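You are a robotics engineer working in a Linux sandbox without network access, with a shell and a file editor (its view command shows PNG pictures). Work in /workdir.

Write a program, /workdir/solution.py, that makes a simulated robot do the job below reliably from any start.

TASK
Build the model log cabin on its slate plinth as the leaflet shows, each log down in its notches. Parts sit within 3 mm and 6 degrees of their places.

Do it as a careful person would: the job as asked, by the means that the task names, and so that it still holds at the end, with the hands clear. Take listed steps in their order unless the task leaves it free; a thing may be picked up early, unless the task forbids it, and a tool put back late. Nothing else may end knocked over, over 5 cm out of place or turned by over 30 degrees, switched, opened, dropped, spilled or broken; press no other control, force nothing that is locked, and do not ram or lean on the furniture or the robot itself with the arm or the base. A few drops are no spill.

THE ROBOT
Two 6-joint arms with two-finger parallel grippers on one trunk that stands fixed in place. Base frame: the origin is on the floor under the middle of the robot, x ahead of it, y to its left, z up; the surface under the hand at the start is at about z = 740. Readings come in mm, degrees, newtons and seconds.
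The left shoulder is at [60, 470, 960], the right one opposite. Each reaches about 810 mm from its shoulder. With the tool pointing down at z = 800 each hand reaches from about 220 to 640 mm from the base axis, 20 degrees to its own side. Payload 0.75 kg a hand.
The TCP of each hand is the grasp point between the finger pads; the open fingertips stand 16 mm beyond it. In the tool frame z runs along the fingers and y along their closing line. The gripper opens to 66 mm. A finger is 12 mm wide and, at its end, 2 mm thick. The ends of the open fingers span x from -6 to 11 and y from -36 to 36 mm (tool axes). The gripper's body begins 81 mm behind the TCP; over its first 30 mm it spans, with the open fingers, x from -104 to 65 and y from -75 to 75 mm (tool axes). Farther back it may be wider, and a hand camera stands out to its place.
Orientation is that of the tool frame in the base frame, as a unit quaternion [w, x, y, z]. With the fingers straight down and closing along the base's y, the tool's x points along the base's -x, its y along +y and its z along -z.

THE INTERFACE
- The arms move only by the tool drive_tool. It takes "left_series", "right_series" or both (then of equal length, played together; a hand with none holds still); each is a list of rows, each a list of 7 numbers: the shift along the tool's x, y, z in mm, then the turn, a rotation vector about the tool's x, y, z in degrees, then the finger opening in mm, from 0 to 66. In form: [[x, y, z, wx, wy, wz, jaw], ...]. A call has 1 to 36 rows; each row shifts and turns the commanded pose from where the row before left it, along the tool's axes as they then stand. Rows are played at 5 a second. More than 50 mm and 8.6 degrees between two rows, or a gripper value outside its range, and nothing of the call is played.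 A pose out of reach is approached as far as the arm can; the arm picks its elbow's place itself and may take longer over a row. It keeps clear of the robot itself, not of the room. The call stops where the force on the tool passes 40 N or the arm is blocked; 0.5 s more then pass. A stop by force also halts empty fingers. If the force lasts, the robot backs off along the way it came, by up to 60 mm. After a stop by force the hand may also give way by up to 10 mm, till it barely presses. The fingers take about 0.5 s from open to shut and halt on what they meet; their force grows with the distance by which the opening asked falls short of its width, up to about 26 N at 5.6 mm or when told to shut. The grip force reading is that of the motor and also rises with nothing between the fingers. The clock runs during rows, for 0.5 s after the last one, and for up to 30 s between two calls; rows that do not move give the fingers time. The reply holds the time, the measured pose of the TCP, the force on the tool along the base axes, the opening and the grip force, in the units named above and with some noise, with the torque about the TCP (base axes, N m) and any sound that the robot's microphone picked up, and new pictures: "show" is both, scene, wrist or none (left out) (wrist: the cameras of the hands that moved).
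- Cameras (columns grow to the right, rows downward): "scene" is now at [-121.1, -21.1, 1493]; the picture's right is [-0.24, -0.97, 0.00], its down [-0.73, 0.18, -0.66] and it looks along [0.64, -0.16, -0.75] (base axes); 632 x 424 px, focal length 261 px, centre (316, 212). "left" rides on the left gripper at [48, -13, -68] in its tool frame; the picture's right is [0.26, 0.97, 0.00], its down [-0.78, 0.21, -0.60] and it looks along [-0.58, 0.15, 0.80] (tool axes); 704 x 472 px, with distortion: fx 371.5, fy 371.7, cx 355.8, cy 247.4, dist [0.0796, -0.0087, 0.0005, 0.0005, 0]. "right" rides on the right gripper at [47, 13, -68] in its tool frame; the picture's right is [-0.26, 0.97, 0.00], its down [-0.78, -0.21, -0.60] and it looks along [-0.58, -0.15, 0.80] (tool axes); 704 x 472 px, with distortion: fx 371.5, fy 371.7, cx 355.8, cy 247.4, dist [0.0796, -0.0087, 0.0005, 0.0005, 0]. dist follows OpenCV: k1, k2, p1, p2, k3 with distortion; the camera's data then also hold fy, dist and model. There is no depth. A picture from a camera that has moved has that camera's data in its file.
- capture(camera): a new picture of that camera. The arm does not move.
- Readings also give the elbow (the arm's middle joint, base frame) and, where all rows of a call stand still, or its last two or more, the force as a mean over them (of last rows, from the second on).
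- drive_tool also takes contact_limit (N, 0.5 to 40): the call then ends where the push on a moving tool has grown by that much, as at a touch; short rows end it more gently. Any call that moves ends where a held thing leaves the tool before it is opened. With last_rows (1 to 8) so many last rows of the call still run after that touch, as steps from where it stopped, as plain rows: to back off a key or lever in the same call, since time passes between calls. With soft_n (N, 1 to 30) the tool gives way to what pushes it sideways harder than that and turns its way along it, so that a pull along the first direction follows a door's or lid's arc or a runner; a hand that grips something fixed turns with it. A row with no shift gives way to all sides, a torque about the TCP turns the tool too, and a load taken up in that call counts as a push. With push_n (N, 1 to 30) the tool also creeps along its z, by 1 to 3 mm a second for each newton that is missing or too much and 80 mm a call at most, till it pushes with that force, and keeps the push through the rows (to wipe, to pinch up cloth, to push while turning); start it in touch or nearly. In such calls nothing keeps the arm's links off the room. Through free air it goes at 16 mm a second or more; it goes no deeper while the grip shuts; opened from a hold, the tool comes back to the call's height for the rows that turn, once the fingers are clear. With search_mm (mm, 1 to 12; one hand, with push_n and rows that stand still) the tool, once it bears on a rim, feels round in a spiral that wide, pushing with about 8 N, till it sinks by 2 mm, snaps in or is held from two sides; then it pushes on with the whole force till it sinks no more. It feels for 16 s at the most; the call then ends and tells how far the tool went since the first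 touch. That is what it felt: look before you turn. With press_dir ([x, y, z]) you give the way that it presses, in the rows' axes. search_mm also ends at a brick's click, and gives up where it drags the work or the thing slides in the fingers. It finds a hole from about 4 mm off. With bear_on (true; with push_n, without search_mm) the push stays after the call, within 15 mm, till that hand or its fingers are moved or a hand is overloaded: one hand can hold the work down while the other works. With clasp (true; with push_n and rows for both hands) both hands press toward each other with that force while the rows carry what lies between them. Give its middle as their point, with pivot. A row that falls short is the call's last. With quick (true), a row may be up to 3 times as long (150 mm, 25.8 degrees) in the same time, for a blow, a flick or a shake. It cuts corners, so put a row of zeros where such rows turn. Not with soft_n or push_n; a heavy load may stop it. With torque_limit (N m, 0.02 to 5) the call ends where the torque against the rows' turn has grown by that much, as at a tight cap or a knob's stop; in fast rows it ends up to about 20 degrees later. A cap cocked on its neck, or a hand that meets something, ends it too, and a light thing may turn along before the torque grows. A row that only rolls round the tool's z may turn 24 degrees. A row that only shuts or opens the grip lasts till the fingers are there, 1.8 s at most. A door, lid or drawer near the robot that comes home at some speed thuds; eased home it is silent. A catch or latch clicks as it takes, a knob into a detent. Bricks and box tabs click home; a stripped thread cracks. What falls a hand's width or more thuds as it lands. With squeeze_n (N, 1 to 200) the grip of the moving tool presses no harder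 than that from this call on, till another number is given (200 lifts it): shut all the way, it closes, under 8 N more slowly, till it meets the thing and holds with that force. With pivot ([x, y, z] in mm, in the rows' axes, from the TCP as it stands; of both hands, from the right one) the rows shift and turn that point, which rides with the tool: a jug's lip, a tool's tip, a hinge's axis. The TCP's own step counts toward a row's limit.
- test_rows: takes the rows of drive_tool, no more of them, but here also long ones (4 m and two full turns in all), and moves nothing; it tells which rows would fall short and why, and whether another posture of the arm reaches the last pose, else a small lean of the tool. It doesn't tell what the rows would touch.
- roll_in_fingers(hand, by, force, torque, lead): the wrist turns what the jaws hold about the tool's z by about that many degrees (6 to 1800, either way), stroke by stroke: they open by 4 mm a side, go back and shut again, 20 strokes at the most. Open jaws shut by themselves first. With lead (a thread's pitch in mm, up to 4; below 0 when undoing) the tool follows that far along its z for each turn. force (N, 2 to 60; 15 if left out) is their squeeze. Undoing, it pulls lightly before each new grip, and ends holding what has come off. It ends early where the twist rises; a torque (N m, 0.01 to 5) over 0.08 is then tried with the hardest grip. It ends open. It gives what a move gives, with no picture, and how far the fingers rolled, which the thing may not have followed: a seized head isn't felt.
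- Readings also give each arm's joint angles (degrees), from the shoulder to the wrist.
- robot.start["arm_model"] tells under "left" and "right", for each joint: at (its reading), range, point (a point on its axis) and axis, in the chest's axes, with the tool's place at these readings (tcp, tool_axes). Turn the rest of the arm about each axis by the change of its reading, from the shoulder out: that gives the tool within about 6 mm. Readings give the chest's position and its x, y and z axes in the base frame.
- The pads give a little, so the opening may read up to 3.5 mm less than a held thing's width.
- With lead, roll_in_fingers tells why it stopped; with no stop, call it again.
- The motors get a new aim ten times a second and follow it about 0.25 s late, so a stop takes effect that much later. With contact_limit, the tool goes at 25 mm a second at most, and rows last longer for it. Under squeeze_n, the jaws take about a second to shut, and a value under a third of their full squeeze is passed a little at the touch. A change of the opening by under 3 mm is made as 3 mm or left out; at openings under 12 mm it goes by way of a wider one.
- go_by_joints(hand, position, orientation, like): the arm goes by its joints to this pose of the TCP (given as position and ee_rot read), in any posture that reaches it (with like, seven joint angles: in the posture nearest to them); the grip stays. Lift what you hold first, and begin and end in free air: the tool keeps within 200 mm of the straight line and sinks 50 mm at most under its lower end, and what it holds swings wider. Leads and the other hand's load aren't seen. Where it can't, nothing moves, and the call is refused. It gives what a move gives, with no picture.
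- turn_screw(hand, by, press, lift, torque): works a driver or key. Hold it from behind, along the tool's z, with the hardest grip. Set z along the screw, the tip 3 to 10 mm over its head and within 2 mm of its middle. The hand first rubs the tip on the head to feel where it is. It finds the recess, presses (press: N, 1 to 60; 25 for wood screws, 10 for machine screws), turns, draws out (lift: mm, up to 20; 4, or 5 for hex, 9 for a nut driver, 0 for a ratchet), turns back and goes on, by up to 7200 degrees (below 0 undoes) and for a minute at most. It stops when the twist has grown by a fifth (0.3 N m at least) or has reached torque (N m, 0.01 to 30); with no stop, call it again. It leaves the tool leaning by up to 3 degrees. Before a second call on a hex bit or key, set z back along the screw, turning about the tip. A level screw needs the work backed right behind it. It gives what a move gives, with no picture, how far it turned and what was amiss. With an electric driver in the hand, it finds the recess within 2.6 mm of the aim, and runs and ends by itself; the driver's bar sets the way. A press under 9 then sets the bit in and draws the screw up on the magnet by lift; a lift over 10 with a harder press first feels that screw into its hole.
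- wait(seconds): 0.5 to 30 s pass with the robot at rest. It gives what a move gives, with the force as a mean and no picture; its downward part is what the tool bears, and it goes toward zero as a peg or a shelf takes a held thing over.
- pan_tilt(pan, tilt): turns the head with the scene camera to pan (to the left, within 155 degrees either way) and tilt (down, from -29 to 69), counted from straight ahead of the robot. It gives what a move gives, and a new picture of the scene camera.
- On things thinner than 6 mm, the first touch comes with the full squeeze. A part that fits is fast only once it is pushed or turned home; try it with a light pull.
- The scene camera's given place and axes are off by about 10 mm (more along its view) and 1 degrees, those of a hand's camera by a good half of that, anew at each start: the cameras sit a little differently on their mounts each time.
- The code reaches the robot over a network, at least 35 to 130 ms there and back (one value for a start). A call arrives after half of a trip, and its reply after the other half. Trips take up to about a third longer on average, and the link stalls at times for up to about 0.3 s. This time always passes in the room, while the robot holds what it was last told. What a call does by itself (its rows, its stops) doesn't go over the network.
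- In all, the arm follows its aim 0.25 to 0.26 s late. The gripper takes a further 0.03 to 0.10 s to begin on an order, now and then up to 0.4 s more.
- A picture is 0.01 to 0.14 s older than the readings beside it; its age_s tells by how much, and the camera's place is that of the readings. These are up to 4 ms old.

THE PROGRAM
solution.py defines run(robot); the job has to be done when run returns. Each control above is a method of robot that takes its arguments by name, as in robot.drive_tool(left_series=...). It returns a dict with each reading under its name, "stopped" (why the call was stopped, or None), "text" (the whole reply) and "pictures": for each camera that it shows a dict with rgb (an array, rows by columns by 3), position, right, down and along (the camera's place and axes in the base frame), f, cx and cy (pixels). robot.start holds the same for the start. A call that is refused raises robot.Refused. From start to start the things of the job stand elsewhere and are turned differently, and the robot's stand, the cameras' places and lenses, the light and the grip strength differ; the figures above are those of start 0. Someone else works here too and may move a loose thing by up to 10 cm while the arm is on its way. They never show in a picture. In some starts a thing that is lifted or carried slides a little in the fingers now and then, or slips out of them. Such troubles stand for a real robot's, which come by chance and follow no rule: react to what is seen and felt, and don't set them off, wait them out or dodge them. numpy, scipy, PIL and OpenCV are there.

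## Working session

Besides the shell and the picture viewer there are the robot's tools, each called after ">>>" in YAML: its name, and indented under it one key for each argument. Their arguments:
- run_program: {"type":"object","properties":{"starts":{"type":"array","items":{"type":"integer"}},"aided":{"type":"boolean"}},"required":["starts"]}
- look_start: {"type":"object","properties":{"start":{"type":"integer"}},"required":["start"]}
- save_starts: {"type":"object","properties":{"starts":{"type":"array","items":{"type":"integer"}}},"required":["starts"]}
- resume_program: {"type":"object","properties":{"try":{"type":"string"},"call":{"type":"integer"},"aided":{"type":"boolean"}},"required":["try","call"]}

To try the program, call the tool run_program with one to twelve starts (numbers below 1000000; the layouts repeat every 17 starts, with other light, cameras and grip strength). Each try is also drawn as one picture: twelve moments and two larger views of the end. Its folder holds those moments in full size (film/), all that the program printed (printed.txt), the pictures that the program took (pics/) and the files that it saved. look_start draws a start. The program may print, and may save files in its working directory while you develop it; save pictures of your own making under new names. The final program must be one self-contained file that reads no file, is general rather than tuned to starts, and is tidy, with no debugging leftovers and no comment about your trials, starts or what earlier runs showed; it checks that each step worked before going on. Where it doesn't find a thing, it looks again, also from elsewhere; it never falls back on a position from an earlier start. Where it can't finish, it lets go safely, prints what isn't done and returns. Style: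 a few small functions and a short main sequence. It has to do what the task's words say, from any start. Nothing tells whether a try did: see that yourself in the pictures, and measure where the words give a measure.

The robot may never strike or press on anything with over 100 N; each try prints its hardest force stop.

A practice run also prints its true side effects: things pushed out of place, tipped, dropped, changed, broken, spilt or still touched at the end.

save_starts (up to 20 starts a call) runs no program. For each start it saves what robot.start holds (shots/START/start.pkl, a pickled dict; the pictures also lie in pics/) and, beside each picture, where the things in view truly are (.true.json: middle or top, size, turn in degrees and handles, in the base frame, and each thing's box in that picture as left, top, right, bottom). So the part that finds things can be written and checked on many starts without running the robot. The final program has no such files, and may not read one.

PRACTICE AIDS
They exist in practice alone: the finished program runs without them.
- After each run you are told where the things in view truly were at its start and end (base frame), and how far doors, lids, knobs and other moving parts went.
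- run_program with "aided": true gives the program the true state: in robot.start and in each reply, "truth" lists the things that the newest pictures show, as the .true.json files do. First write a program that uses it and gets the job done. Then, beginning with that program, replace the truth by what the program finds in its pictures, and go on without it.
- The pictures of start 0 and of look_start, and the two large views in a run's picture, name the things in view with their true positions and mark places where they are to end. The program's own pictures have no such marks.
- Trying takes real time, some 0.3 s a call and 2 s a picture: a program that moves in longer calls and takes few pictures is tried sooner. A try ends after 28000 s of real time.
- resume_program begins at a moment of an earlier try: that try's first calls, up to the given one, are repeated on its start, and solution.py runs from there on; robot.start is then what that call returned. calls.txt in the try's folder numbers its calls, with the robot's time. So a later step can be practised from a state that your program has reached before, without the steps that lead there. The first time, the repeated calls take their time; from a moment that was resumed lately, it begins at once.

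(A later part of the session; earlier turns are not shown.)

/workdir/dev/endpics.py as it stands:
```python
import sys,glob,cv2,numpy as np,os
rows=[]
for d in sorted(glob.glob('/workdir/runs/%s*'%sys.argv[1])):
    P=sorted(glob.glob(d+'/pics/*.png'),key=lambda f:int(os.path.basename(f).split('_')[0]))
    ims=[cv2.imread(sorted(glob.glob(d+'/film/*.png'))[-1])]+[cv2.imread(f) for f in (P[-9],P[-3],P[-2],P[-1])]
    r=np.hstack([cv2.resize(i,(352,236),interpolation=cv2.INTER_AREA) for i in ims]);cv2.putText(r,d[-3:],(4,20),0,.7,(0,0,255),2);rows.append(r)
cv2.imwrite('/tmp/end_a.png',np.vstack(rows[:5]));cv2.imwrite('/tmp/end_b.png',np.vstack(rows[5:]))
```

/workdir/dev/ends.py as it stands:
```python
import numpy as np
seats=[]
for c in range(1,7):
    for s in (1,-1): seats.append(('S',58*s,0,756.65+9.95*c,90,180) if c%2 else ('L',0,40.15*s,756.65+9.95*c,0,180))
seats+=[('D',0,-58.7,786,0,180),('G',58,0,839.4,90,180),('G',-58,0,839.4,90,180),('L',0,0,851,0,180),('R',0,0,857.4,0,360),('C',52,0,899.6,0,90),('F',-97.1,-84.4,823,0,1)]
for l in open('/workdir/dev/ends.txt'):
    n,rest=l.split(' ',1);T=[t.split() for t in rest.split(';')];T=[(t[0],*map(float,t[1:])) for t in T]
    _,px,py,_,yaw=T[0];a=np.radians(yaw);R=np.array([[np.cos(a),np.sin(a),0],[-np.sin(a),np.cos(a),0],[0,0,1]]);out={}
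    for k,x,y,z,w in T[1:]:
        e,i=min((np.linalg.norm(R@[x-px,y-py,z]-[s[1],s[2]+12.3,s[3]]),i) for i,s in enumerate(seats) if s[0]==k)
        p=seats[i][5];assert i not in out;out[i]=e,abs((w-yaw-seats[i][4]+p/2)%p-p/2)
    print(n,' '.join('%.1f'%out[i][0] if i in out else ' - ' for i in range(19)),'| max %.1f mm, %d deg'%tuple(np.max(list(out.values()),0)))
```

View /tmp/end_a.png

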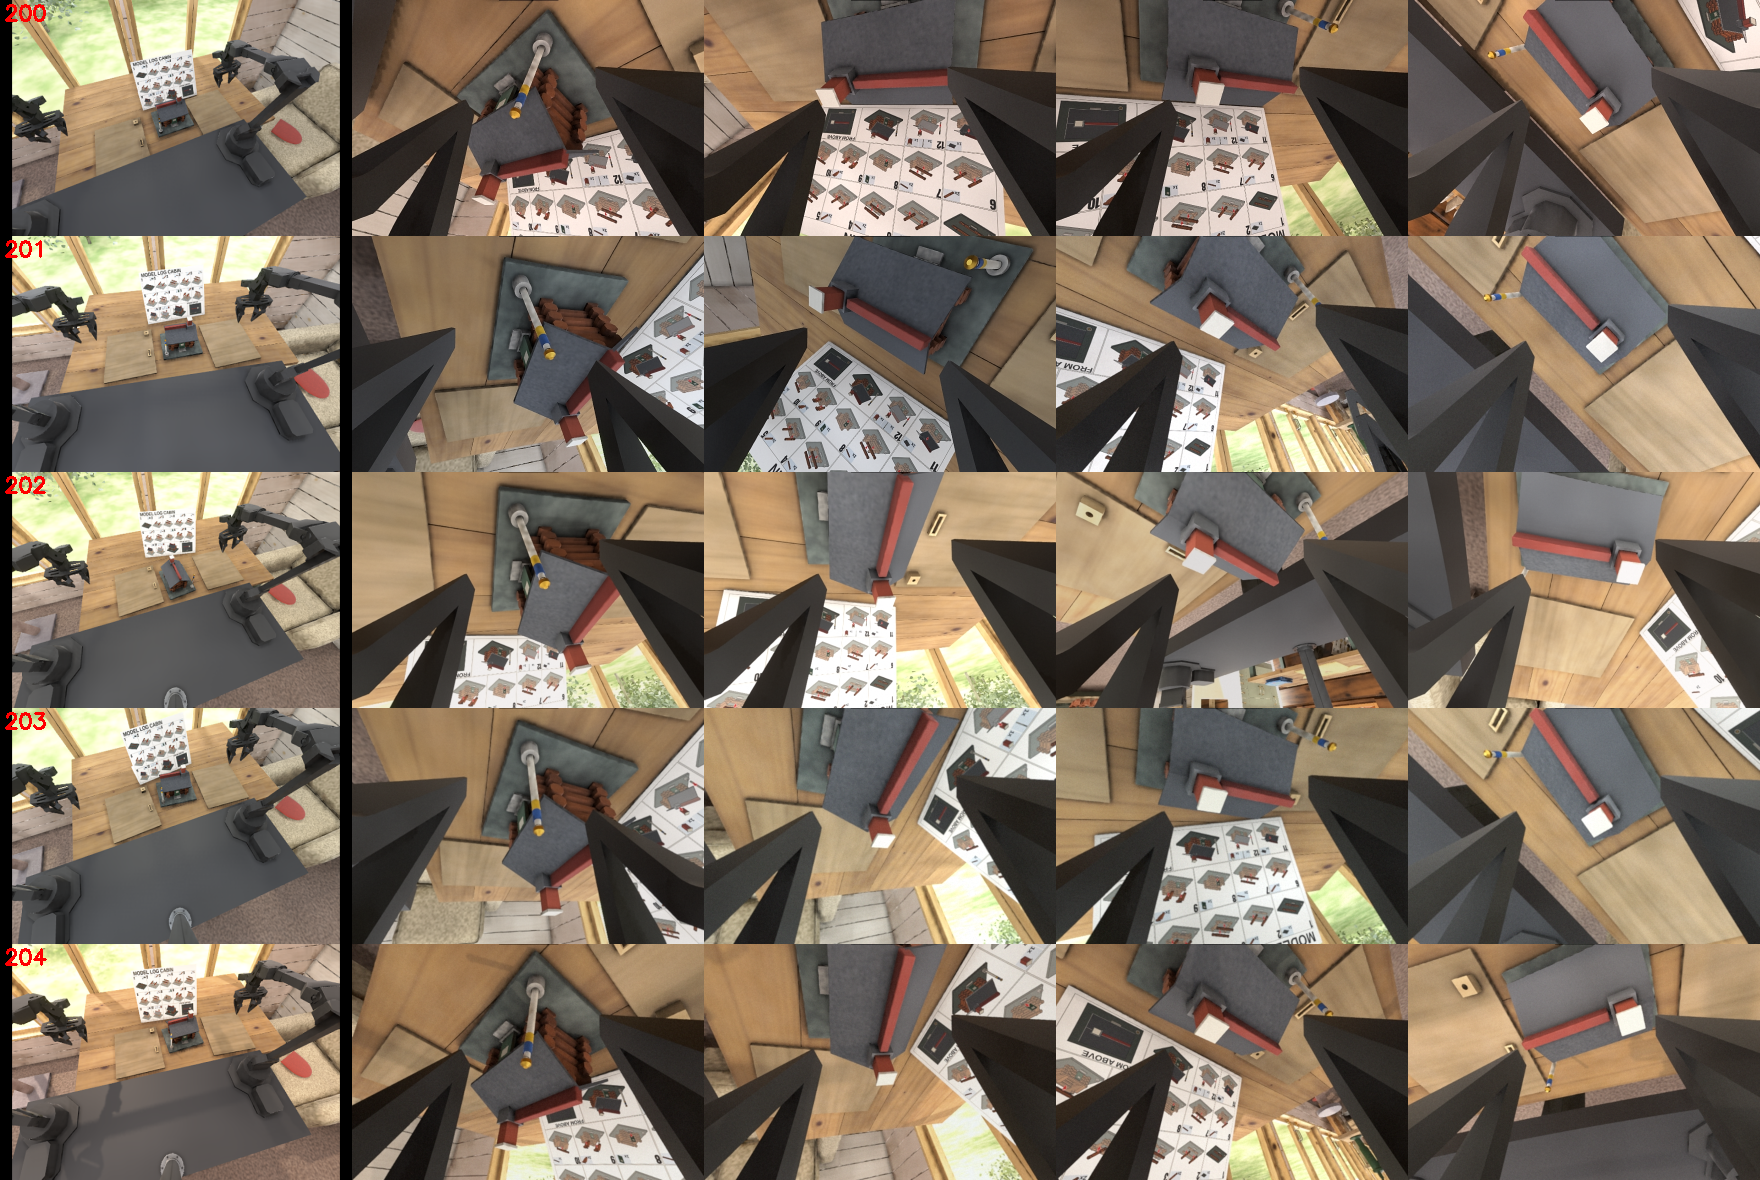

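View /tmp/end_b.png

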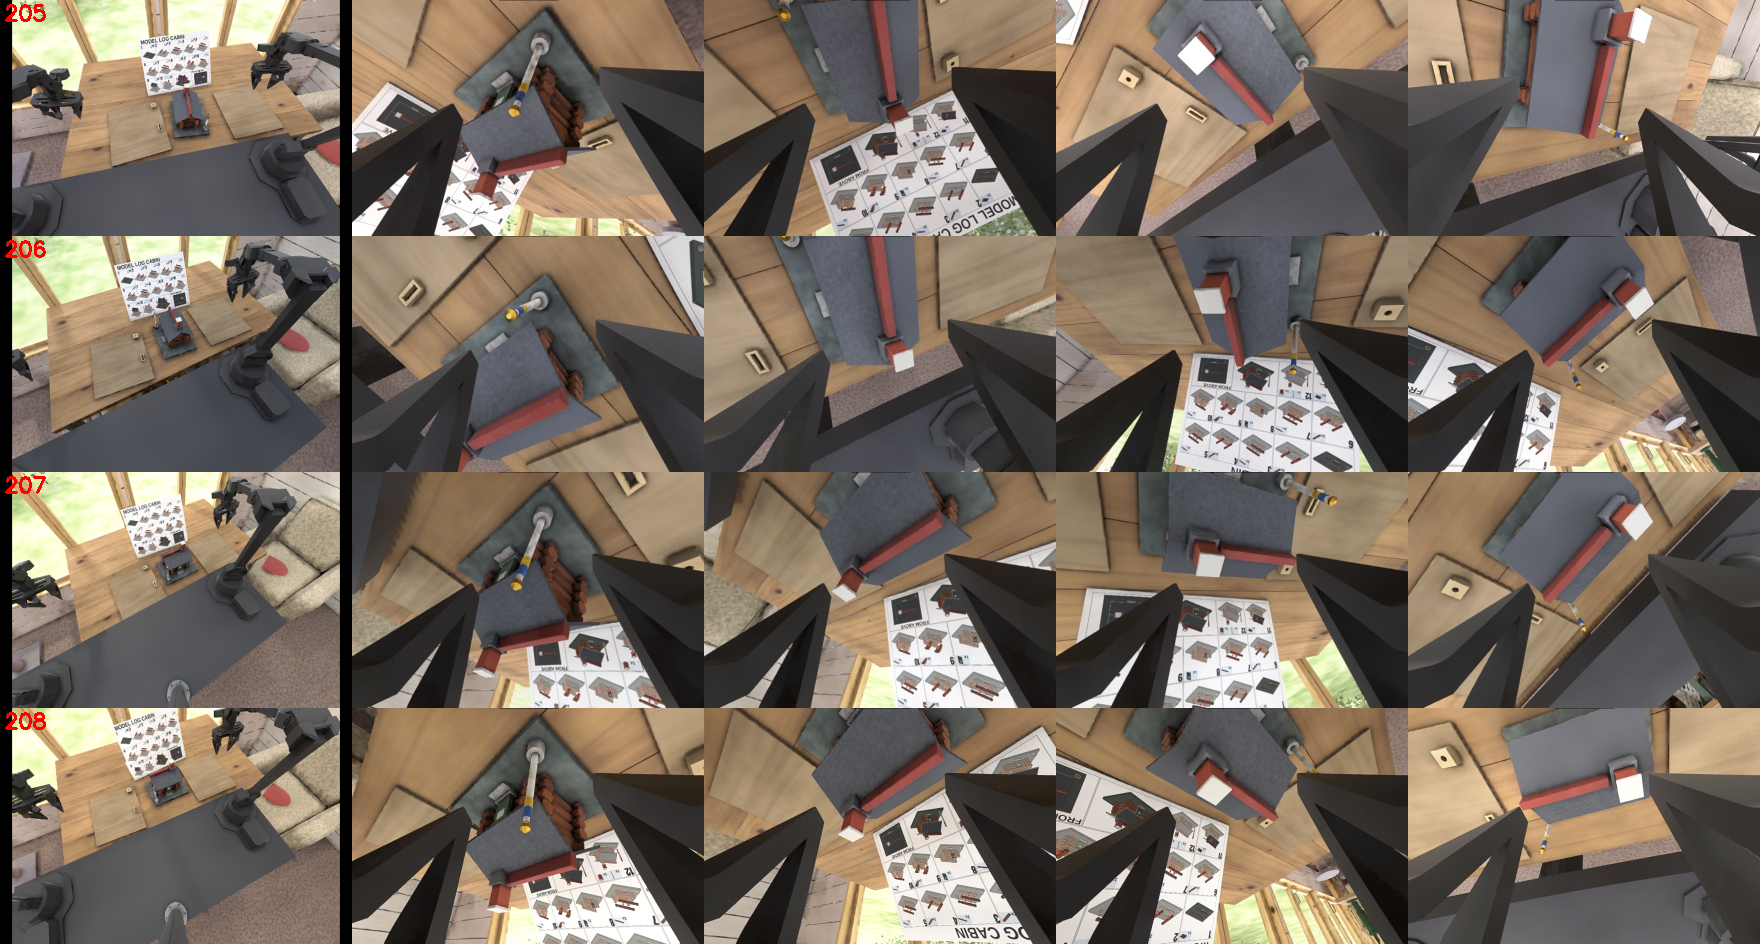

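>>> run_program:
  starts: [209,210,211,212,213,214,215,216,217]
  aided: false

```text
start 209: the program ran to its end; ended at 2540 s after 1742 calls; force stops 1, the hardest at 42 N; side effects: none; picture: runs/044_start209/film.png
truly, at the start (base frame, mm): cabin plinth middle [395.0, -306.0, 757.0], turned 96.0 degrees; short log middle [225.0, -564.0, 759.0], turned -88.0 degrees; long log middle [223.0, 66.0, 759.0], turned -89.0 degrees; short log middle [277.0, -562.0, 759.0], turned -88.0 degrees; long log middle [275.0, 67.0, 759.0], turned -89.0 degrees; short log middle [329.0, -560.0, 759.0], turned -88.0 degrees; long log middle [327.0, 68.0, 759.0], turned -89.0 degrees; short log middle [381.0, -558.0, 759.0], turned -88.0 degrees; long log middle [379.0, 69.0, 759.0], turned -89.0 degrees; short log middle [433.0, -556.0, 759.0], turned -88.0 degrees; long log middle [431.0, 70.0, 759.0], turned -89.0 degrees; short log middle [485.0, -554.0, 759.0], turned -88.0 degrees; long log middle [483.0, 71.0, 759.0], turned -89.0 degrees; gable middle [231.0, -718.0, 772.0], turned -88.0 degrees; gable middle [283.0, -716.0, 772.0], turned -88.0 degrees; long log middle [320.0, -72.0, 759.0], turned 1.0 degrees
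truly, at the end (base frame, mm): cabin plinth middle [395.0, -306.0, 757.0], turned 96.0 degrees; short log middle [389.0, -364.0, 787.0], turned 5.0 degrees; long log middle [384.0, -306.0, 851.0], turned -85.0 degrees; short log middle [378.0, -249.0, 767.0], turned 6.0 degrees; long log middle [343.0, -311.0, 777.0], turned -84.0 degrees; short log middle [389.0, -364.0, 767.0], turned 6.0 degrees; long log middle [343.0, -311.0, 797.0], turned -84.0 degrees; short log middle [377.0, -249.0, 787.0], turned 6.0 degrees; long log middle [423.0, -303.0, 777.0], turned -84.0 degrees; short log middle [388.0, -364.0, 806.0], turned 6.0 degrees; long log middle [342.0, -310.0, 816.0], turned -84.0 degrees; short log middle [377.0, -249.0, 806.0], turned 6.0 degrees; long log middle [423.0, -303.0, 816.0], turned 96.0 degrees; gable middle [377.0, -249.0, 839.0], turned 6.0 degrees; long log middle [423.0, -303.0, 797.0], turned 96.0 degrees; toy door middle [441.0, -301.0, 786.0], turned -84.0 degrees
Trouble: the right arm stopped: stopped in row 15 (right hand): the force on the tool passed its limit at 42 N (the readings are from after the stop); the commanded pose is now the measured one
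Trouble: the right hand lost its part
Trouble: the fingers missed the short log
The cabin is built.

start 210: the program ran to its end; ended at 2428 s after 1809 calls; force stops 0; side effects: none; picture: runs/044_start210/film.png
truly, at the start (base frame, mm): cabin plinth middle [404.0, -131.0, 757.0], turned 86.0 degrees; short log middle [274.0, -352.0, 759.0], turned -88.0 degrees; long log middle [271.0, 278.0, 759.0], turned -94.0 degrees; short log middle [326.0, -350.0, 759.0], turned -88.0 degrees; long log middle [312.0, 330.0, 759.0], turned 83.0 degrees; short log middle [378.0, -348.0, 759.0], turned -88.0 degrees; long log middle [375.0, 270.0, 759.0], turned -94.0 degrees; short log middle [430.0, -346.0, 759.0], turned -88.0 degrees; long log middle [426.0, 266.0, 759.0], turned -94.0 degrees; short log middle [482.0, -345.0, 759.0], turned -88.0 degrees; long log middle [478.0, 262.0, 759.0], turned -94.0 degrees; short log middle [534.0, -343.0, 759.0], turned -88.0 degrees; long log middle [576.0, 310.0, 757.0], turned -63.0 degrees; gable middle [280.0, -506.0, 772.0], turned -88.0 degrees; gable middle [332.0, -504.0, 772.0], turned -88.0 degrees; long log middle [391.0, 146.0, 759.0], turned -4.0 degrees
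truly, at the end (base frame, mm): cabin plinth middle [404.0, -131.0, 757.0], turned 86.0 degrees; short log middle [388.0, -188.0, 806.0], turned 176.0 degrees; long log middle [352.0, -128.0, 816.0], turned -94.0 degrees; short log middle [396.0, -73.0, 787.0], turned 176.0 degrees; long log middle [432.0, -133.0, 797.0], turned 86.0 degrees; short log middle [395.0, -73.0, 767.0], turned 176.0 degrees; long log middle [432.0, -133.0, 816.0], turned -94.0 degrees; short log middle [387.0, -188.0, 767.0], turned 176.0 degrees; long log middle [352.0, -128.0, 797.0], turned -94.0 degrees; short log middle [387.0, -188.0, 787.0], turned 176.0 degrees; long log middle [351.0, -128.0, 777.0], turned -94.0 degrees; gable middle [388.0, -188.0, 839.0], turned -4.0 degrees; long log middle [431.0, -133.0, 777.0], turned 86.0 degrees; cabin roof middle [392.0, -131.0, 857.0], turned 86.0 degrees; toy chimney middle [396.0, -80.0, 899.0], turned 86.0 degrees; toy flagpole middle [469.0, -233.0, 823.0], turned -83.0 degrees
Trouble: the left hand lost its part
The cabin is built.

start 211: the program ran to its end; ended at 2217 s after 1621 calls; force stops 0; side effects: none; picture: runs/044_start211/film.png
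truly, at the start (base frame, mm): cabin plinth middle [371.0, -173.0, 757.0], turned 4.0 degrees; short log middle [230.0, -388.0, 759.0], turned -90.0 degrees; long log middle [225.0, 199.0, 759.0], turned -89.0 degrees; short log middle [282.0, -388.0, 759.0], turned -90.0 degrees; long log middle [275.0, 280.0, 759.0], turned 92.0 degrees; short log middle [334.0, -388.0, 759.0], turned -90.0 degrees; long log middle [329.0, 201.0, 759.0], turned -89.0 degrees; short log middle [386.0, -388.0, 759.0], turned -90.0 degrees; long log middle [381.0, 202.0, 759.0], turned -89.0 degrees; short log middle [438.0, -388.0, 759.0], turned -90.0 degrees; long log middle [433.0, 203.0, 759.0], turned -89.0 degrees; short log middle [490.0, -388.0, 759.0], turned -90.0 degrees; long log middle [557.0, 219.0, 750.0], turned 85.0 degrees; gable middle [230.0, -542.0, 772.0], turned -90.0 degrees; gable middle [282.0, -542.0, 772.0], turned -90.0 degrees; long log middle [418.0, 94.0, 759.0], turned -179.0 degrees
truly, at the end (base frame, mm): cabin plinth middle [371.0, -173.0, 757.0], turned 4.0 degrees; short log middle [313.0, -165.0, 806.0], turned -86.0 degrees; long log middle [367.0, -121.0, 777.0], turned -176.0 degrees; long log middle [367.0, -121.0, 816.0], turned -175.0 degrees; short log middle [313.0, -165.0, 767.0], turned -86.0 degrees; long log middle [373.0, -201.0, 797.0], turned 4.0 degrees; short log middle [428.0, -156.0, 767.0], turned -86.0 degrees; long log middle [373.0, -201.0, 816.0], turned 4.0 degrees; long log middle [368.0, -121.0, 797.0], turned 4.0 degrees; short log middle [313.0, -165.0, 787.0], turned -86.0 degrees; long log middle [370.0, -161.0, 851.0], turned -176.0 degrees; gable middle [312.0, -165.0, 839.0], turned 94.0 degrees;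 long log middle [373.0, -200.0, 777.0], turned -176.0 degrees; cabin roof middle [369.0, -161.0, 858.0], turned 4.0 degrees; toy chimney middle [422.0, -157.0, 899.0], turned -176.0 degrees; toy flagpole middle [279.0, -251.0, 823.0], turned -53.0 degrees
The cabin is built.

start 212: the program ran to its end; ended at 5481 s after 3789 calls; force stops 0; side effects: none; picture: runs/044_start212/film.png
truly, at the start (base frame, mm): cabin plinth middle [415.0, -318.0, 757.0], turned -81.0 degrees; short log middle [244.0, -471.0, 759.0], turned -87.0 degrees; long log middle [211.0, 63.0, 759.0], turned -90.0 degrees; short log middle [282.0, -538.0, 759.0], turned -90.0 degrees; long log middle [263.0, 63.0, 759.0], turned -90.0 degrees; short log middle [334.0, -538.0, 759.0], turned -90.0 degrees; long log middle [315.0, 63.0, 759.0], turned -90.0 degrees; short log middle [386.0, -538.0, 759.0], turned -90.0 degrees; long log middle [367.0, 62.0, 759.0], turned -90.0 degrees; short log middle [438.0, -538.0, 759.0], turned -90.0 degrees; long log middle [419.0, 62.0, 759.0], turned -90.0 degrees; short log middle [490.0, -538.0, 759.0], turned -90.0 degrees; long log middle [480.0, 130.0, 759.0], turned -78.0 degrees; gable middle [230.0, -692.0, 772.0], turned -90.0 degrees; gable middle [311.0, -686.0, 772.0], turned 82.0 degrees; long log middle [295.0, -59.0, 759.0], turned 2.0 degrees
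truly, at the end (base frame, mm): cabin plinth middle [415.0, -318.0, 757.0], turned -81.0 degrees; short log middle [418.0, -259.0, 787.0], turned 8.0 degrees; long log middle [466.0, -310.0, 797.0], turned -82.0 degrees; long log middle [386.0, -323.0, 777.0], turned -81.0 degrees; short log middle [419.0, -259.0, 806.0], turned 8.0 degrees; long log middle [387.0, -321.0, 816.0], turned 98.0 degrees; short log middle [435.0, -374.0, 767.0], turned 9.0 degrees; long log middle [467.0, -310.0, 816.0], turned -82.0 degrees; short log middle [417.0, -259.0, 767.0], turned 9.0 degrees; long log middle [387.0, -321.0, 797.0], turned -81.0 degrees; short log middle [435.0, -373.0, 787.0], turned 9.0 degrees; long log middle [428.0, -317.0, 851.0], turned 99.0 degrees; gable middle [420.0, -259.0, 839.0], turned -172.0 degrees; long log middle [465.0, -310.0, 777.0], turned 99.0 degrees; toy door middle [369.0, -325.0, 786.0], turned 99.0 degrees; cabin roof middle [428.0, -316.0, 857.0], turned -82.0 degrees
Trouble: a chimney is out of place
Trouble: a part has come out of place
Trouble: a part has come out of place
Trouble: the fingers missed the long log
Trouble: the fingers missed the long log
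Trouble: the fingers missed the long log
Trouble: the fingers missed the long log
Trouble: the short log is not where it was
The cabin is built.

start 213: the program ran to its end; ended at 2069 s after 1568 calls; force stops 0; side effects: none; picture: runs/044_start213/film.png
truly, at the start (base frame, mm): cabin plinth middle [401.0, -227.0, 757.0], turned -86.0 degrees; short log middle [230.0, -438.0, 759.0], turned -90.0 degrees; long log middle [218.0, 160.0, 759.0], turned -88.0 degrees; short log middle [282.0, -438.0, 759.0], turned -90.0 degrees; long log middle [270.0, 163.0, 759.0], turned -88.0 degrees; short log middle [334.0, -438.0, 759.0], turned -90.0 degrees; long log middle [322.0, 165.0, 759.0], turned -88.0 degrees; short log middle [386.0, -438.0, 759.0], turned -90.0 degrees; long log middle [374.0, 167.0, 759.0], turned -88.0 degrees; short log middle [438.0, -438.0, 759.0], turned -90.0 degrees; long log middle [418.0, 228.0, 759.0], turned -82.0 degrees; short log middle [490.0, -438.0, 759.0], turned -90.0 degrees; long log middle [478.0, 172.0, 759.0], turned -88.0 degrees; gable middle [230.0, -592.0, 772.0], turned -90.0 degrees; gable middle [282.0, -592.0, 772.0], turned -90.0 degrees; long log middle [354.0, 44.0, 759.0], turned 2.0 degrees
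truly, at the end (base frame, mm): cabin plinth middle [401.0, -227.0, 757.0], turned -86.0 degrees; short log middle [409.0, -168.0, 806.0], turned -176.0 degrees; long log middle [374.0, -229.0, 797.0], turned -86.0 degrees; short log middle [418.0, -284.0, 806.0], turned -176.0 degrees; long log middle [374.0, -228.0, 777.0], turned -86.0 degrees; short log middle [418.0, -283.0, 767.0], turned -176.0 degrees; long log middle [454.0, -222.0, 797.0], turned -86.0 degrees; short log middle [410.0, -168.0, 767.0], turned -176.0 degrees; long log middle [454.0, -223.0, 816.0], turned 95.0 degrees; short log middle [418.0, -284.0, 787.0], turned -175.0 degrees; long log middle [374.0, -229.0, 816.0], turned 94.0 degrees; short log middle [410.0, -168.0, 787.0], turned -176.0 degrees; gable middle [418.0, -283.0, 839.0], turned 4.0 degrees; gable middle [410.0, -168.0, 839.0], turned -176.0 degrees; long log middle [453.0, -223.0, 777.0], turned 94.0 degrees; toy door middle [355.0, -230.0, 786.0], turned -86.0 degrees
The cabin is built.

start 214: the program ran to its end; ended at 2358 s after 1716 calls; force stops 0; side effects: none; picture: runs/044_start214/film.png
truly, at the start (base frame, mm): cabin plinth middle [462.0, -230.0, 757.0], turned -92.0 degrees; short log middle [326.0, -445.0, 759.0], turned -91.0 degrees; long log middle [327.0, 143.0, 759.0], turned -89.0 degrees; short log middle [378.0, -446.0, 759.0], turned -91.0 degrees; long log middle [379.0, 144.0, 759.0], turned -89.0 degrees; short log middle [430.0, -447.0, 759.0], turned -91.0 degrees; long log middle [431.0, 144.0, 759.0], turned -89.0 degrees; short log middle [482.0, -449.0, 759.0], turned -91.0 degrees; long log middle [483.0, 145.0, 759.0], turned -89.0 degrees; short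 log middle [534.0, -450.0, 759.0], turned -91.0 degrees; long log middle [524.0, 175.0, 759.0], turned 90.0 degrees; short log middle [586.0, -451.0, 759.0], turned -91.0 degrees; long log middle [587.0, 146.0, 759.0], turned -89.0 degrees; gable middle [323.0, -599.0, 772.0], turned -91.0 degrees; gable middle [375.0, -600.0, 772.0], turned -91.0 degrees; long log middle [486.0, 10.0, 759.0], turned -173.0 degrees
truly, at the end (base frame, mm): cabin plinth middle [462.0, -230.0, 757.0], turned -92.0 degrees; short log middle [472.0, -288.0, 767.0], turned 178.0 degrees; long log middle [514.0, -231.0, 777.0], turned -92.0 degrees; short log middle [477.0, -172.0, 767.0], turned 178.0 degrees; long log middle [434.0, -228.0, 777.0], turned -92.0 degrees; short log middle [471.0, -288.0, 787.0], turned 178.0 degrees; long log middle [514.0, -232.0, 797.0], turned 88.0 degrees; short log middle [477.0, -171.0, 787.0], turned 178.0 degrees; long log middle [434.0, -228.0, 797.0], turned -92.0 degrees; short log middle [471.0, -287.0, 806.0], turned 178.0 degrees; long log middle [514.0, -231.0, 816.0], turned 87.0 degrees; short log middle [476.0, -171.0, 806.0], turned 178.0 degrees; long log middle [434.0, -228.0, 816.0], turned -92.0 degrees; gable middle [472.0, -288.0, 839.0], turned -2.0 degrees; gable middle [476.0, -172.0, 839.0], turned -2.0 degrees; long log middle [475.0, -230.0, 851.0], turned 88.0 degrees
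Trouble: the door is not where it was
The cabin is built.

start 215: the program ran to its end; ended at 2336 s after 1749 calls; force stops 0; side effects: none; picture: runs/044_start215/film.png
truly, at the start (base frame, mm): cabin plinth middle [409.0, -223.0, 757.0], turned -169.0 degrees; short log middle [280.0, -438.0, 759.0], turned -90.0 degrees; long log middle [262.0, 171.0, 759.0], turned -90.0 degrees; short log middle [332.0, -438.0, 759.0], turned -90.0 degrees; long log middle [314.0, 171.0, 759.0], turned -90.0 degrees; short log middle [384.0, -438.0, 759.0], turned -90.0 degrees; long log middle [366.0, 170.0, 759.0], turned -90.0 degrees; short log middle [436.0, -438.0, 759.0], turned -90.0 degrees; long log middle [418.0, 170.0, 759.0], turned -90.0 degrees; short log middle [488.0, -438.0, 759.0], turned -90.0 degrees; long log middle [470.0, 170.0, 759.0], turned -90.0 degrees; short log middle [540.0, -438.0, 759.0], turned -90.0 degrees; long log middle [580.0, 166.0, 750.0], turned 82.0 degrees; gable middle [280.0, -592.0, 772.0], turned -90.0 degrees; gable middle [332.0, -592.0, 772.0], turned -90.0 degrees; long log middle [391.0, 48.0, 759.0], turned 0.0 degrees
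truly, at the end (base frame, mm): cabin plinth middle [409.0, -223.0, 757.0], turned -169.0 degrees; short log middle [468.0, -224.0, 806.0], turned -79.0 degrees; long log middle [404.0, -196.0, 797.0], turned -170.0 degrees; short log middle [354.0, -245.0, 806.0], turned -79.0 degrees; long log middle [404.0, -195.0, 777.0], turned -169.0 degrees; short log middle [354.0, -246.0, 767.0], turned -80.0 degrees; long log middle [418.0, -274.0, 816.0], turned 10.0 degrees; short log middle [468.0, -224.0, 767.0], turned -79.0 degrees; long log middle [418.0, -274.0, 797.0], turned 11.0 degrees; short log middle [353.0, -245.0, 787.0], turned -80.0 degrees; long log middle [405.0, -195.0, 816.0], turned 10.0 degrees; short log middle [467.0, -225.0, 787.0], turned -79.0 degrees; gable middle [354.0, -246.0, 839.0], turned 101.0 degrees; gable middle [468.0, -224.0, 839.0], turned -80.0 degrees; long log middle [418.0, -274.0, 777.0], turned -169.0 degrees; toy door middle [400.0, -178.0, 786.0], turned -169.0 degrees
Trouble: the right hand lost its part
The cabin is built.

start 216: the program ran to its end; ended at 2254 s after 1660 calls; force stops 0; side effects: none; picture: runs/044_start216/film.png
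truly, at the start (base frame, mm): cabin plinth middle [473.0, -310.0, 757.0], turned -95.0 degrees; short log middle [324.0, -535.0, 759.0], turned -91.0 degrees; long log middle [324.0, 88.0, 759.0], turned -92.0 degrees; short log middle [376.0, -536.0, 759.0], turned -91.0 degrees; long log middle [376.0, 86.0, 759.0], turned -92.0 degrees; short log middle [428.0, -536.0, 759.0], turned -91.0 degrees; long log middle [428.0, 84.0, 759.0], turned -92.0 degrees; short log middle [480.0, -537.0, 759.0], turned -91.0 degrees; long log middle [480.0, 82.0, 759.0], turned -92.0 degrees; short log middle [532.0, -538.0, 759.0], turned -91.0 degrees; long log middle [532.0, 79.0, 759.0], turned -92.0 degrees; short log middle [584.0, -538.0, 759.0], turned -91.0 degrees; long log middle [627.0, 75.0, 757.0], turned 56.0 degrees; gable middle [322.0, -689.0, 772.0], turned -91.0 degrees; gable middle [374.0, -690.0, 772.0], turned -91.0 degrees; long log middle [481.0, -38.0, 759.0], turned -174.0 degrees
truly, at the end (base frame, mm): cabin plinth middle [473.0, -310.0, 757.0], turned -95.0 degrees; short log middle [489.0, -253.0, 806.0], turned -5.0 degrees; long log middle [524.0, -314.0, 777.0], turned -95.0 degrees; short log middle [480.0, -368.0, 767.0], turned -4.0 degrees; long log middle [445.0, -307.0, 777.0], turned -95.0 degrees; short log middle [489.0, -253.0, 767.0], turned -5.0 degrees; long log middle [445.0, -308.0, 797.0], turned -94.0 degrees; long log middle [525.0, -313.0, 816.0], turned -95.0 degrees; short log middle [489.0, -253.0, 787.0], turned -5.0 degrees; long log middle [445.0, -307.0, 816.0], turned 85.0 degrees; short log middle [480.0, -369.0, 806.0], turned -5.0 degrees; long log middle [485.0, -311.0, 851.0], turned -95.0 degrees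; gable middle [480.0, -368.0, 839.0], turned -5.0 degrees; gable middle [490.0, -253.0, 839.0], turned 175.0 degrees; long log middle [524.0, -313.0, 797.0], turned -94.0 degrees; toy door middle [426.0, -305.0, 786.0], turned -95.0 degrees
Trouble: the chimney is not where it was
The cabin is built.

start 217: the program ran to its end; ended at 2040 s after 1542 calls; force stops 0; side effects: none; picture: runs/044_start217/film.png
truly, at the start (base frame, mm): cabin plinth middle [398.0, -229.0, 757.0], turned -91.0 degrees; short log middle [230.0, -438.0, 759.0], turned -90.0 degrees; long log middle [210.0, 176.0, 759.0], turned -91.0 degrees; short log middle [282.0, -438.0, 759.0], turned -90.0 degrees; long log middle [263.0, 218.0, 759.0], turned 100.0 degrees; short log middle [334.0, -438.0, 759.0], turned -90.0 degrees; long log middle [314.0, 174.0, 759.0], turned -91.0 degrees; short log middle [386.0, -438.0, 759.0], turned -90.0 degrees; long log middle [366.0, 173.0, 759.0], turned -91.0 degrees; short log middle [438.0, -438.0, 759.0], turned -90.0 degrees; long log middle [418.0, 172.0, 759.0], turned -91.0 degrees; short log middle [490.0, -438.0, 759.0], turned -90.0 degrees; long log middle [470.0, 171.0, 759.0], turned -91.0 degrees; gable middle [230.0, -592.0, 772.0], turned -90.0 degrees; gable middle [282.0, -592.0, 772.0], turned -90.0 degrees; long log middle [381.0, 50.0, 759.0], turned 172.0 degrees
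truly, at the end (base frame, mm): cabin plinth middle [398.0, -229.0, 757.0], turned -91.0 degrees; short log middle [412.0, -171.0, 806.0], turned 179.0 degrees; long log middle [410.0, -229.0, 851.0], turned 88.0 degrees; short log middle [409.0, -287.0, 806.0], turned 179.0 degrees; long log middle [370.0, -229.0, 797.0], turned 89.0 degrees; short log middle [411.0, -171.0, 787.0], turned 179.0 degrees; long log middle [370.0, -228.0, 777.0], turned -91.0 degrees; short log middle [408.0, -286.0, 787.0], turned 179.0 degrees; long log middle [450.0, -229.0, 797.0], turned -91.0 degrees; short log middle [408.0, -287.0, 767.0], turned 179.0 degrees; long log middle [451.0, -229.0, 816.0], turned 89.0 degrees; short log middle [411.0, -171.0, 767.0], turned 179.0 degrees; long log middle [371.0, -228.0, 816.0], turned 89.0 degrees; gable middle [412.0, -171.0, 839.0], turned -1.0 degrees; long log middle [450.0, -230.0, 777.0], turned -91.0 degrees; toy door middle [352.0, -228.0, 786.0], turned -91.0 degrees
The cabin is built.
```

```bash
cd /workdir
cat >> dev/ends.txt <<'E'
209 P 395 -306 757 96; S 389 -364 787 5; L 384 -306 851 -85; S 378 -249 767 6; L 343 -311 777 -84; S 389 -364 767 6; L 343 -311 797 -84; S 377 -249 787 6; L 423 -303 777 -84; S 388 -364 806 6; L 342 -310 816 -84; S 377 -249 806 6; L 423 -303 816 96; G 377 -249 839 6; L 423 -303 797 96; D 441 -301 786 -84
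210 P 404 -131 757 86; S 388 -188 806 176; L 352 -128 816 -94; S 396 -73 787 176; L 432 -133 797 86; S 395 -73 767 176; L 432 -133 816 -94; S 387 -188 767 176; L 352 -128 797 -94; S 387 -188 787 176; L 351 -128 777 -94; G 388 -188 839 -4; L 431 -133 777 86; R 392 -131 857 86; C 396 -80 899 86; F 469 -233 823 -83
211 P 371 -173 757 4; S 313 -165 806 -86; L 367 -121 777 -176; L 367 -121 816 -175; S 313 -165 767 -86; L 373 -201 797 4; S 428 -156 767 -86; L 373 -201 816 4; L 368 -121 797 4; S 313 -165 787 -86; L 370 -161 851 -176; G 312 -165 839 94; L 373 -200 777 -176; R 369 -161 858 4; C 422 -157 899 -176; F 279 -251 823 -53
212 P 415 -318 757 -81; S 418 -259 787 8; L 466 -310 797 -82; L 386 -323 777 -81; S 419 -259 806 8; L 387 -321 816 98; S 435 -374 767 9; L 467 -310 816 -82; S 417 -259 767 9; L 387 -321 797 -81; S 435 -373 787 9; L 428 -317 851 99; G 420 -259 839 -172; L 465 -310 777 99; D 369 -325 786 99; R 428 -316 857 -82
213 P 401 -227 757 -86; S 409 -168 806 -176; L 374 -229 797 -86; S 418 -284 806 -176; L 374 -228 777 -86; S 418 -283 767 -176; L 454 -222 797 -86; S 410 -168 767 -176; L 454 -223 816 95; S 418 -284 787 -175; L 374 -229 816 94; S 410 -168 787 -176; G 418 -283 839 4; G 410 -168 839 -176; L 453 -223 777 94; D 355 -230 786 -86
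214 P 462 -230 757 -92; S 472 -288 767 178; L 514 -231 777 -92; S 477 -172 767 178; L 434 -228 777 -92; S 471 -288 787 178; L 514 -232 797 88; S 477 -171 787 178; L 434 -228 797 -92; S 471 -287 806 178; L 514 -231 816 87; S 476 -171 806 178; L 434 -228 816 -92; G 472 -288 839 -2; G 476 -172 839 -2; L 475 -230 851 88
215 P 409 -223 757 -169; S 468 -224 806 -79; L 404 -196 797 -170; S 354 -245 806 -79; L 404 -195 777 -169; S 354 -246 767 -80; L 418 -274 816 10; S 468 -224 767 -79; L 418 -274 797 11; S 353 -245 787 -80; L 405 -195 816 10; S 467 -225 787 -79; G 354 -246 839 101; G 468 -224 839 -80; L 418 -274 777 -169; D 400 -178 786 -169
216 P 473 -310 757 -95; S 489 -253 806 -5; L 524 -314 777 -95; S 480 -368 767 -4; L 445 -307 777 -95; S 489 -253 767 -5; L 445 -308 797 -94; L 525 -313 816 -95; S 489 -253 787 -5; L 445 -307 816 85; S 480 -369 806 -5; L 485 -311 851 -95; G 480 -368 839 -5; G 490 -253 839 175; L 524 -313 797 -94; D 426 -305 786 -95
217 P 398 -229 757 -91; S 412 -171 806 179; L 410 -229 851 88; S 409 -287 806 179; L 370 -229 797 89; S 411 -171 787 179; L 370 -228 777 -91; S 408 -286 787 179; L 450 -229 797 -91; S 408 -287 767 179; L 451 -229 816 89; S 411 -171 767 179; L 371 -228 816 89; G 412 -171 839 -1; L 450 -230 777 -91; D 352 -228 786 -91
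E
python dev/ends.py | tail -9; python dev/endpics.py 044; grep -n -i 'stop' runs/044_start209/calls.txt | head; head -5 runs/044_start209/calls.txt | cut -c1-200
```

```text
209 1.5 1.1 0.7 0.5 0.8 1.1 0.7 0.6 0.8 1.3 1.7 0.5 0.2 0.8  -  1.8  -   -   -  | max 1.8 mm, 1 deg
210 1.1 0.8 1.0 0.9 0.9 0.8 0.9 0.6  -  0.5 0.8 0.4  -   -  0.5  -  1.0 1.9 0.2 | max 1.9 mm, 0 deg
211 0.8 0.9 0.7 0.9  -  0.9 0.9 0.6  -  0.9 0.6 0.4  -   -  0.5 0.3 1.3 0.6 0.7 | max 1.3 mm, 1 deg
212 1.4 1.2 1.9 1.7 1.4 0.5 1.0 1.5  -  1.0 0.5 1.5 0.3  -  2.0 1.3 0.9  -   -  | max 2.0 mm, 1 deg
213 1.3 0.9 0.7 1.3 0.8 1.0 1.6 1.0 0.8 0.5 0.8 0.9 0.4 1.3 0.9  -   -   -   -  | max 1.6 mm, 1 deg
214 0.6 0.9 1.0 1.1 1.4 1.7 0.7 1.2 1.9 1.6 1.0 1.1  -  0.6 0.7 0.8  -   -   -  | max 1.9 mm, 1 deg
215 0.6 0.5 1.2 0.9 1.9 1.7 1.2 0.7 1.3 0.5 1.2 1.5 0.6 0.6 0.5  -   -   -   -  | max 1.9 mm, 1 deg
216 1.0 1.4 1.4 0.8  -  1.4 2.1 0.7 0.5 1.4 1.6 0.7 1.2 1.0 0.6 0.3  -   -   -  | max 2.1 mm, 1 deg
217 1.4 0.6 0.6 0.7 1.8 0.6 1.2 0.8 0.5 0.8 1.1 1.0 0.4  -  0.8 0.4  -   -   -  | max 1.8 mm, 1 deg
1 2.4 s drive_tool
2 3.2 s go_by_joints
3 3.3 s capture
4 4.5 s drive_tool
5 5.3 s go_by_joints
```

View /tmp/end_a.png

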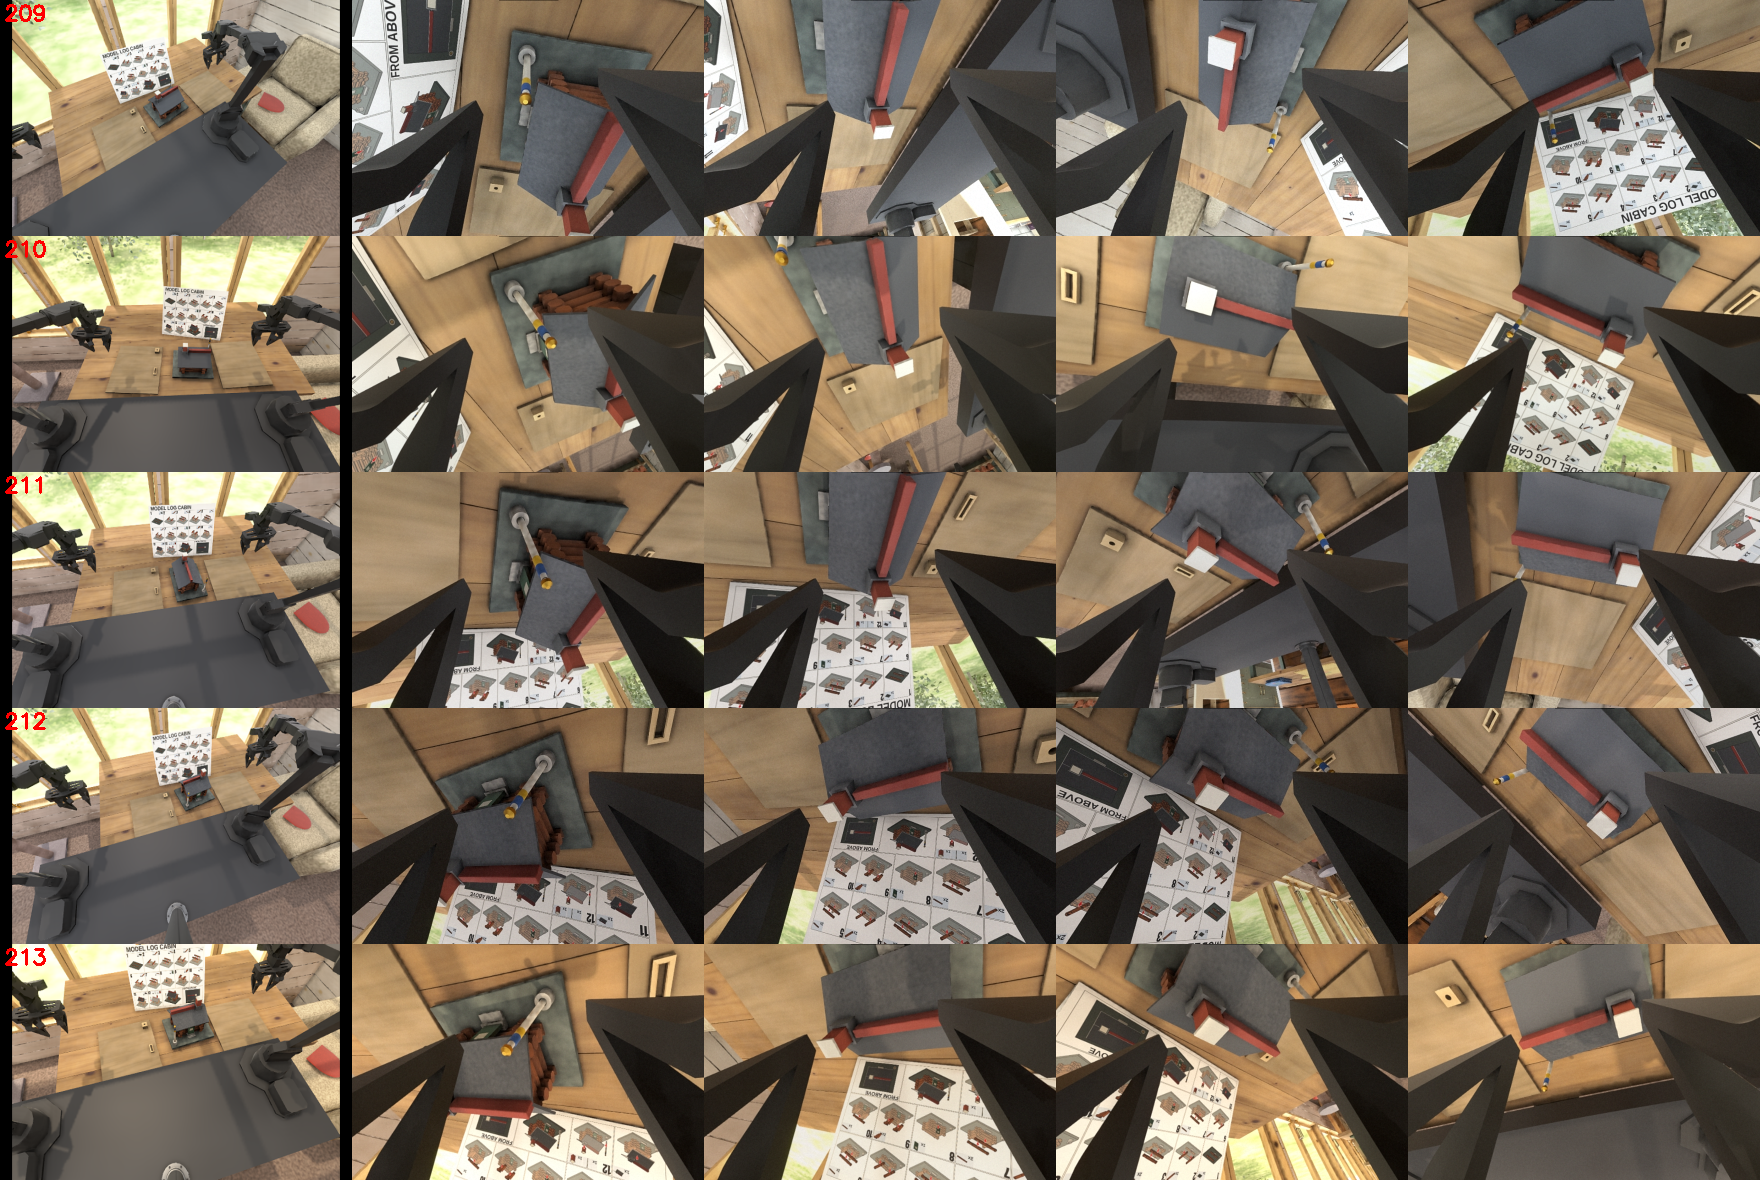

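View /tmp/end_b.png

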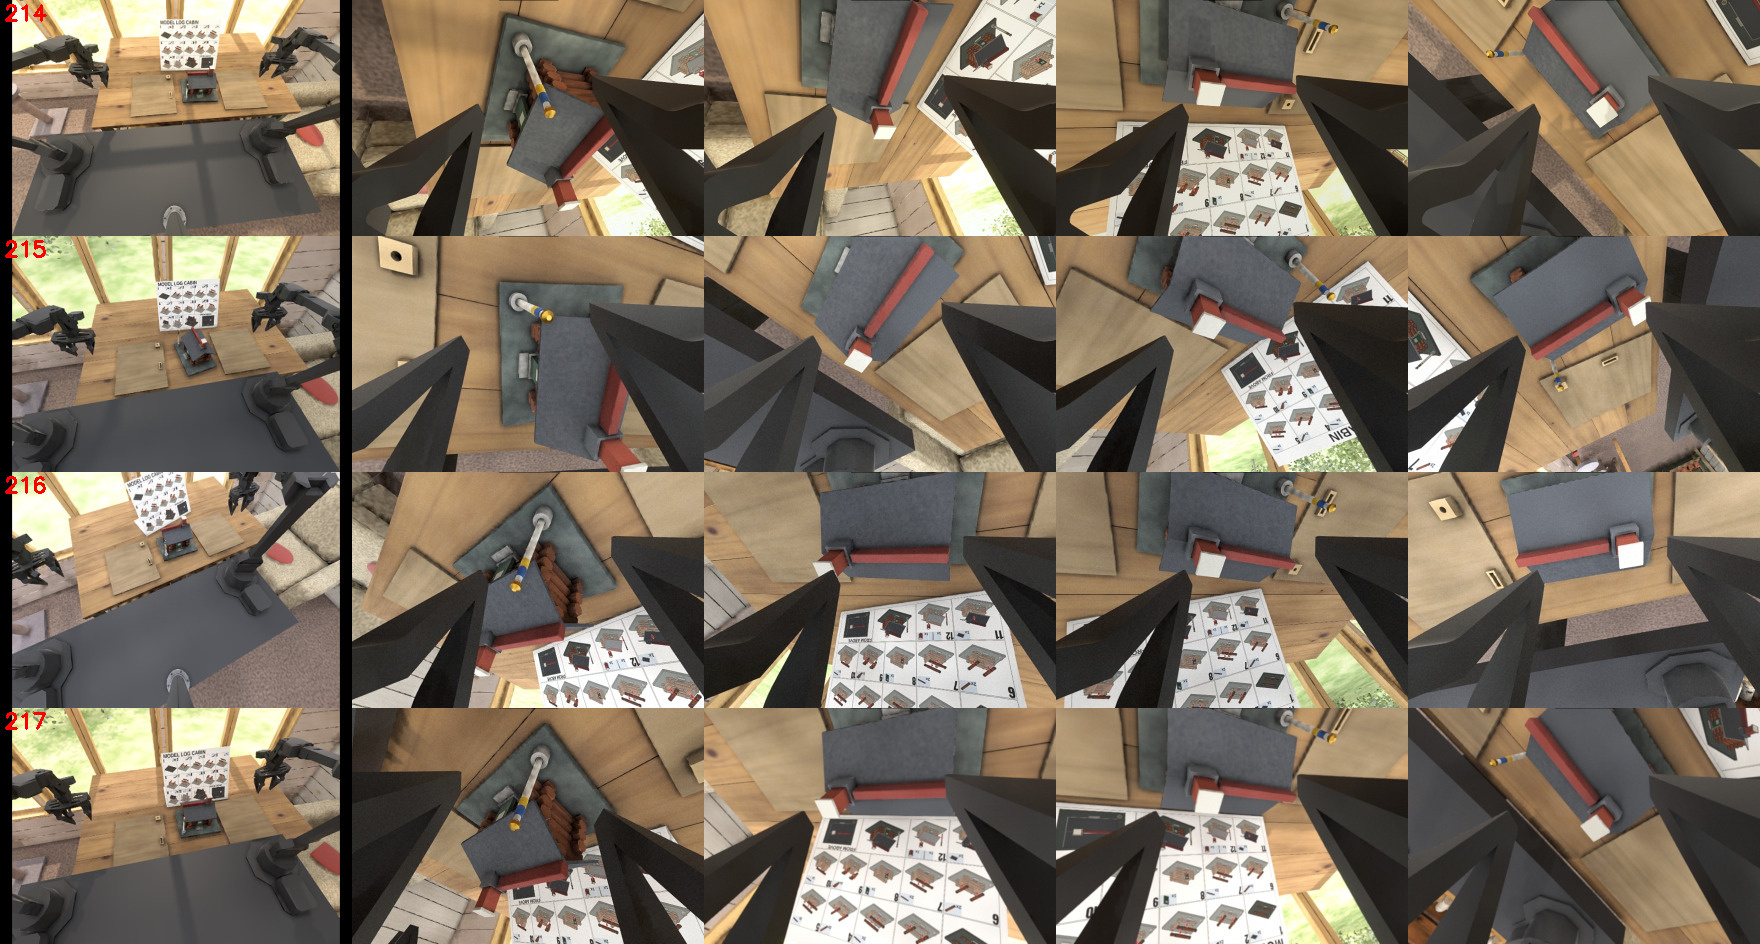

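```bash
cd /workdir; python - <<'E'
L=[l.split() for l in open('runs/044_start209/calls.txt')]
m=dict(drive_tool='.',go_by_joints='J',capture='c',test_rows='t')
s=''.join(m.get(l[3],'?') for l in L)
for i in range(0,len(s),100): print(i+1,L[i][1],s[i:i+100])
E
```

```text
1 2.4 .Jc.Jc.c.c.c.c.c..c..c..c..cJ.J.c.c.c.c.c.c.c.c.c.c..c..c............J..J..c.c.c.c.JJ.c.c.c.c.c.c..c
101 218.0 .c.c.c..c.c.c.c.c.c.c.c.c.c..c.t.c...................J..cc................cc.............c.c.c.JJ.t.
201 408.1 c..................J..cc...............cc.............c..c.c.JJ.t.c........................J..cc....
301 531.1 ..........cc.........c.c..c.JJ.t.c...............................J..J..c.c.c.c.JJ.c.c.c.c..c.c..c.c.
401 685.4 c.c..c.c.c.c.c.c.c.c.c.c..c.c.c.c.t..c......................J..cc..............cc.................c.
501 880.7 c..c.JJ.t.c....................J..cc...............cc.............c.c.c.JJ.tttt.tttt.t.c............
601 997.8 .........J..cc.................cc....................c..c.c.JJ.t.c.....................J..cc........
701 1116.1 ......cc.........c..c.c.JJ.t.c....................J..cc..............cc.........c..c.c.JJ.t.c.......
801 1243.6 ............J..J..c.c.c.c.J.J.c.c.c.c..c.c..c.c.c.c..c.c.c.c.c.c.c.c.c.c..c.c.c.c.t.c...............
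901 1480.3 ........J..cc..............cc................c.c.c.JJ.t.c.t.c.....................J..cc.............
1001 1601.3 ....cc.............c..c.c.JJ.t.c.....................J..cc...............cc...............c..c.c.JJ.
1101 1726.2 t.c..........................cc.......................J..cc...............cc.............c.c.c.JJ.t.
1201 1856.5 c......................J..cc...................cc..............c.c..c.JJ.t.c...................J..cc
1301 1980.1 ..................cc...............c.c.c.JJ.t.c....................J..cc..............cc............
1401 2087.0 ....c..c.c.JJ.ttttt.c.....................J...cc..............cc..............c.c.c.JJ.t.c..........
1501 2229.2 ............J..cc.................cc................c.c..c.JJ.t.c.......................J..cc.......
1601 2344.7 ............cc............c.c.c.J.J.t.c........................J..cc...........................cc...
1701 2450.7 ........c.c.c.J.J.c.c.c.c.c.c.c.c.c.J..J..
```

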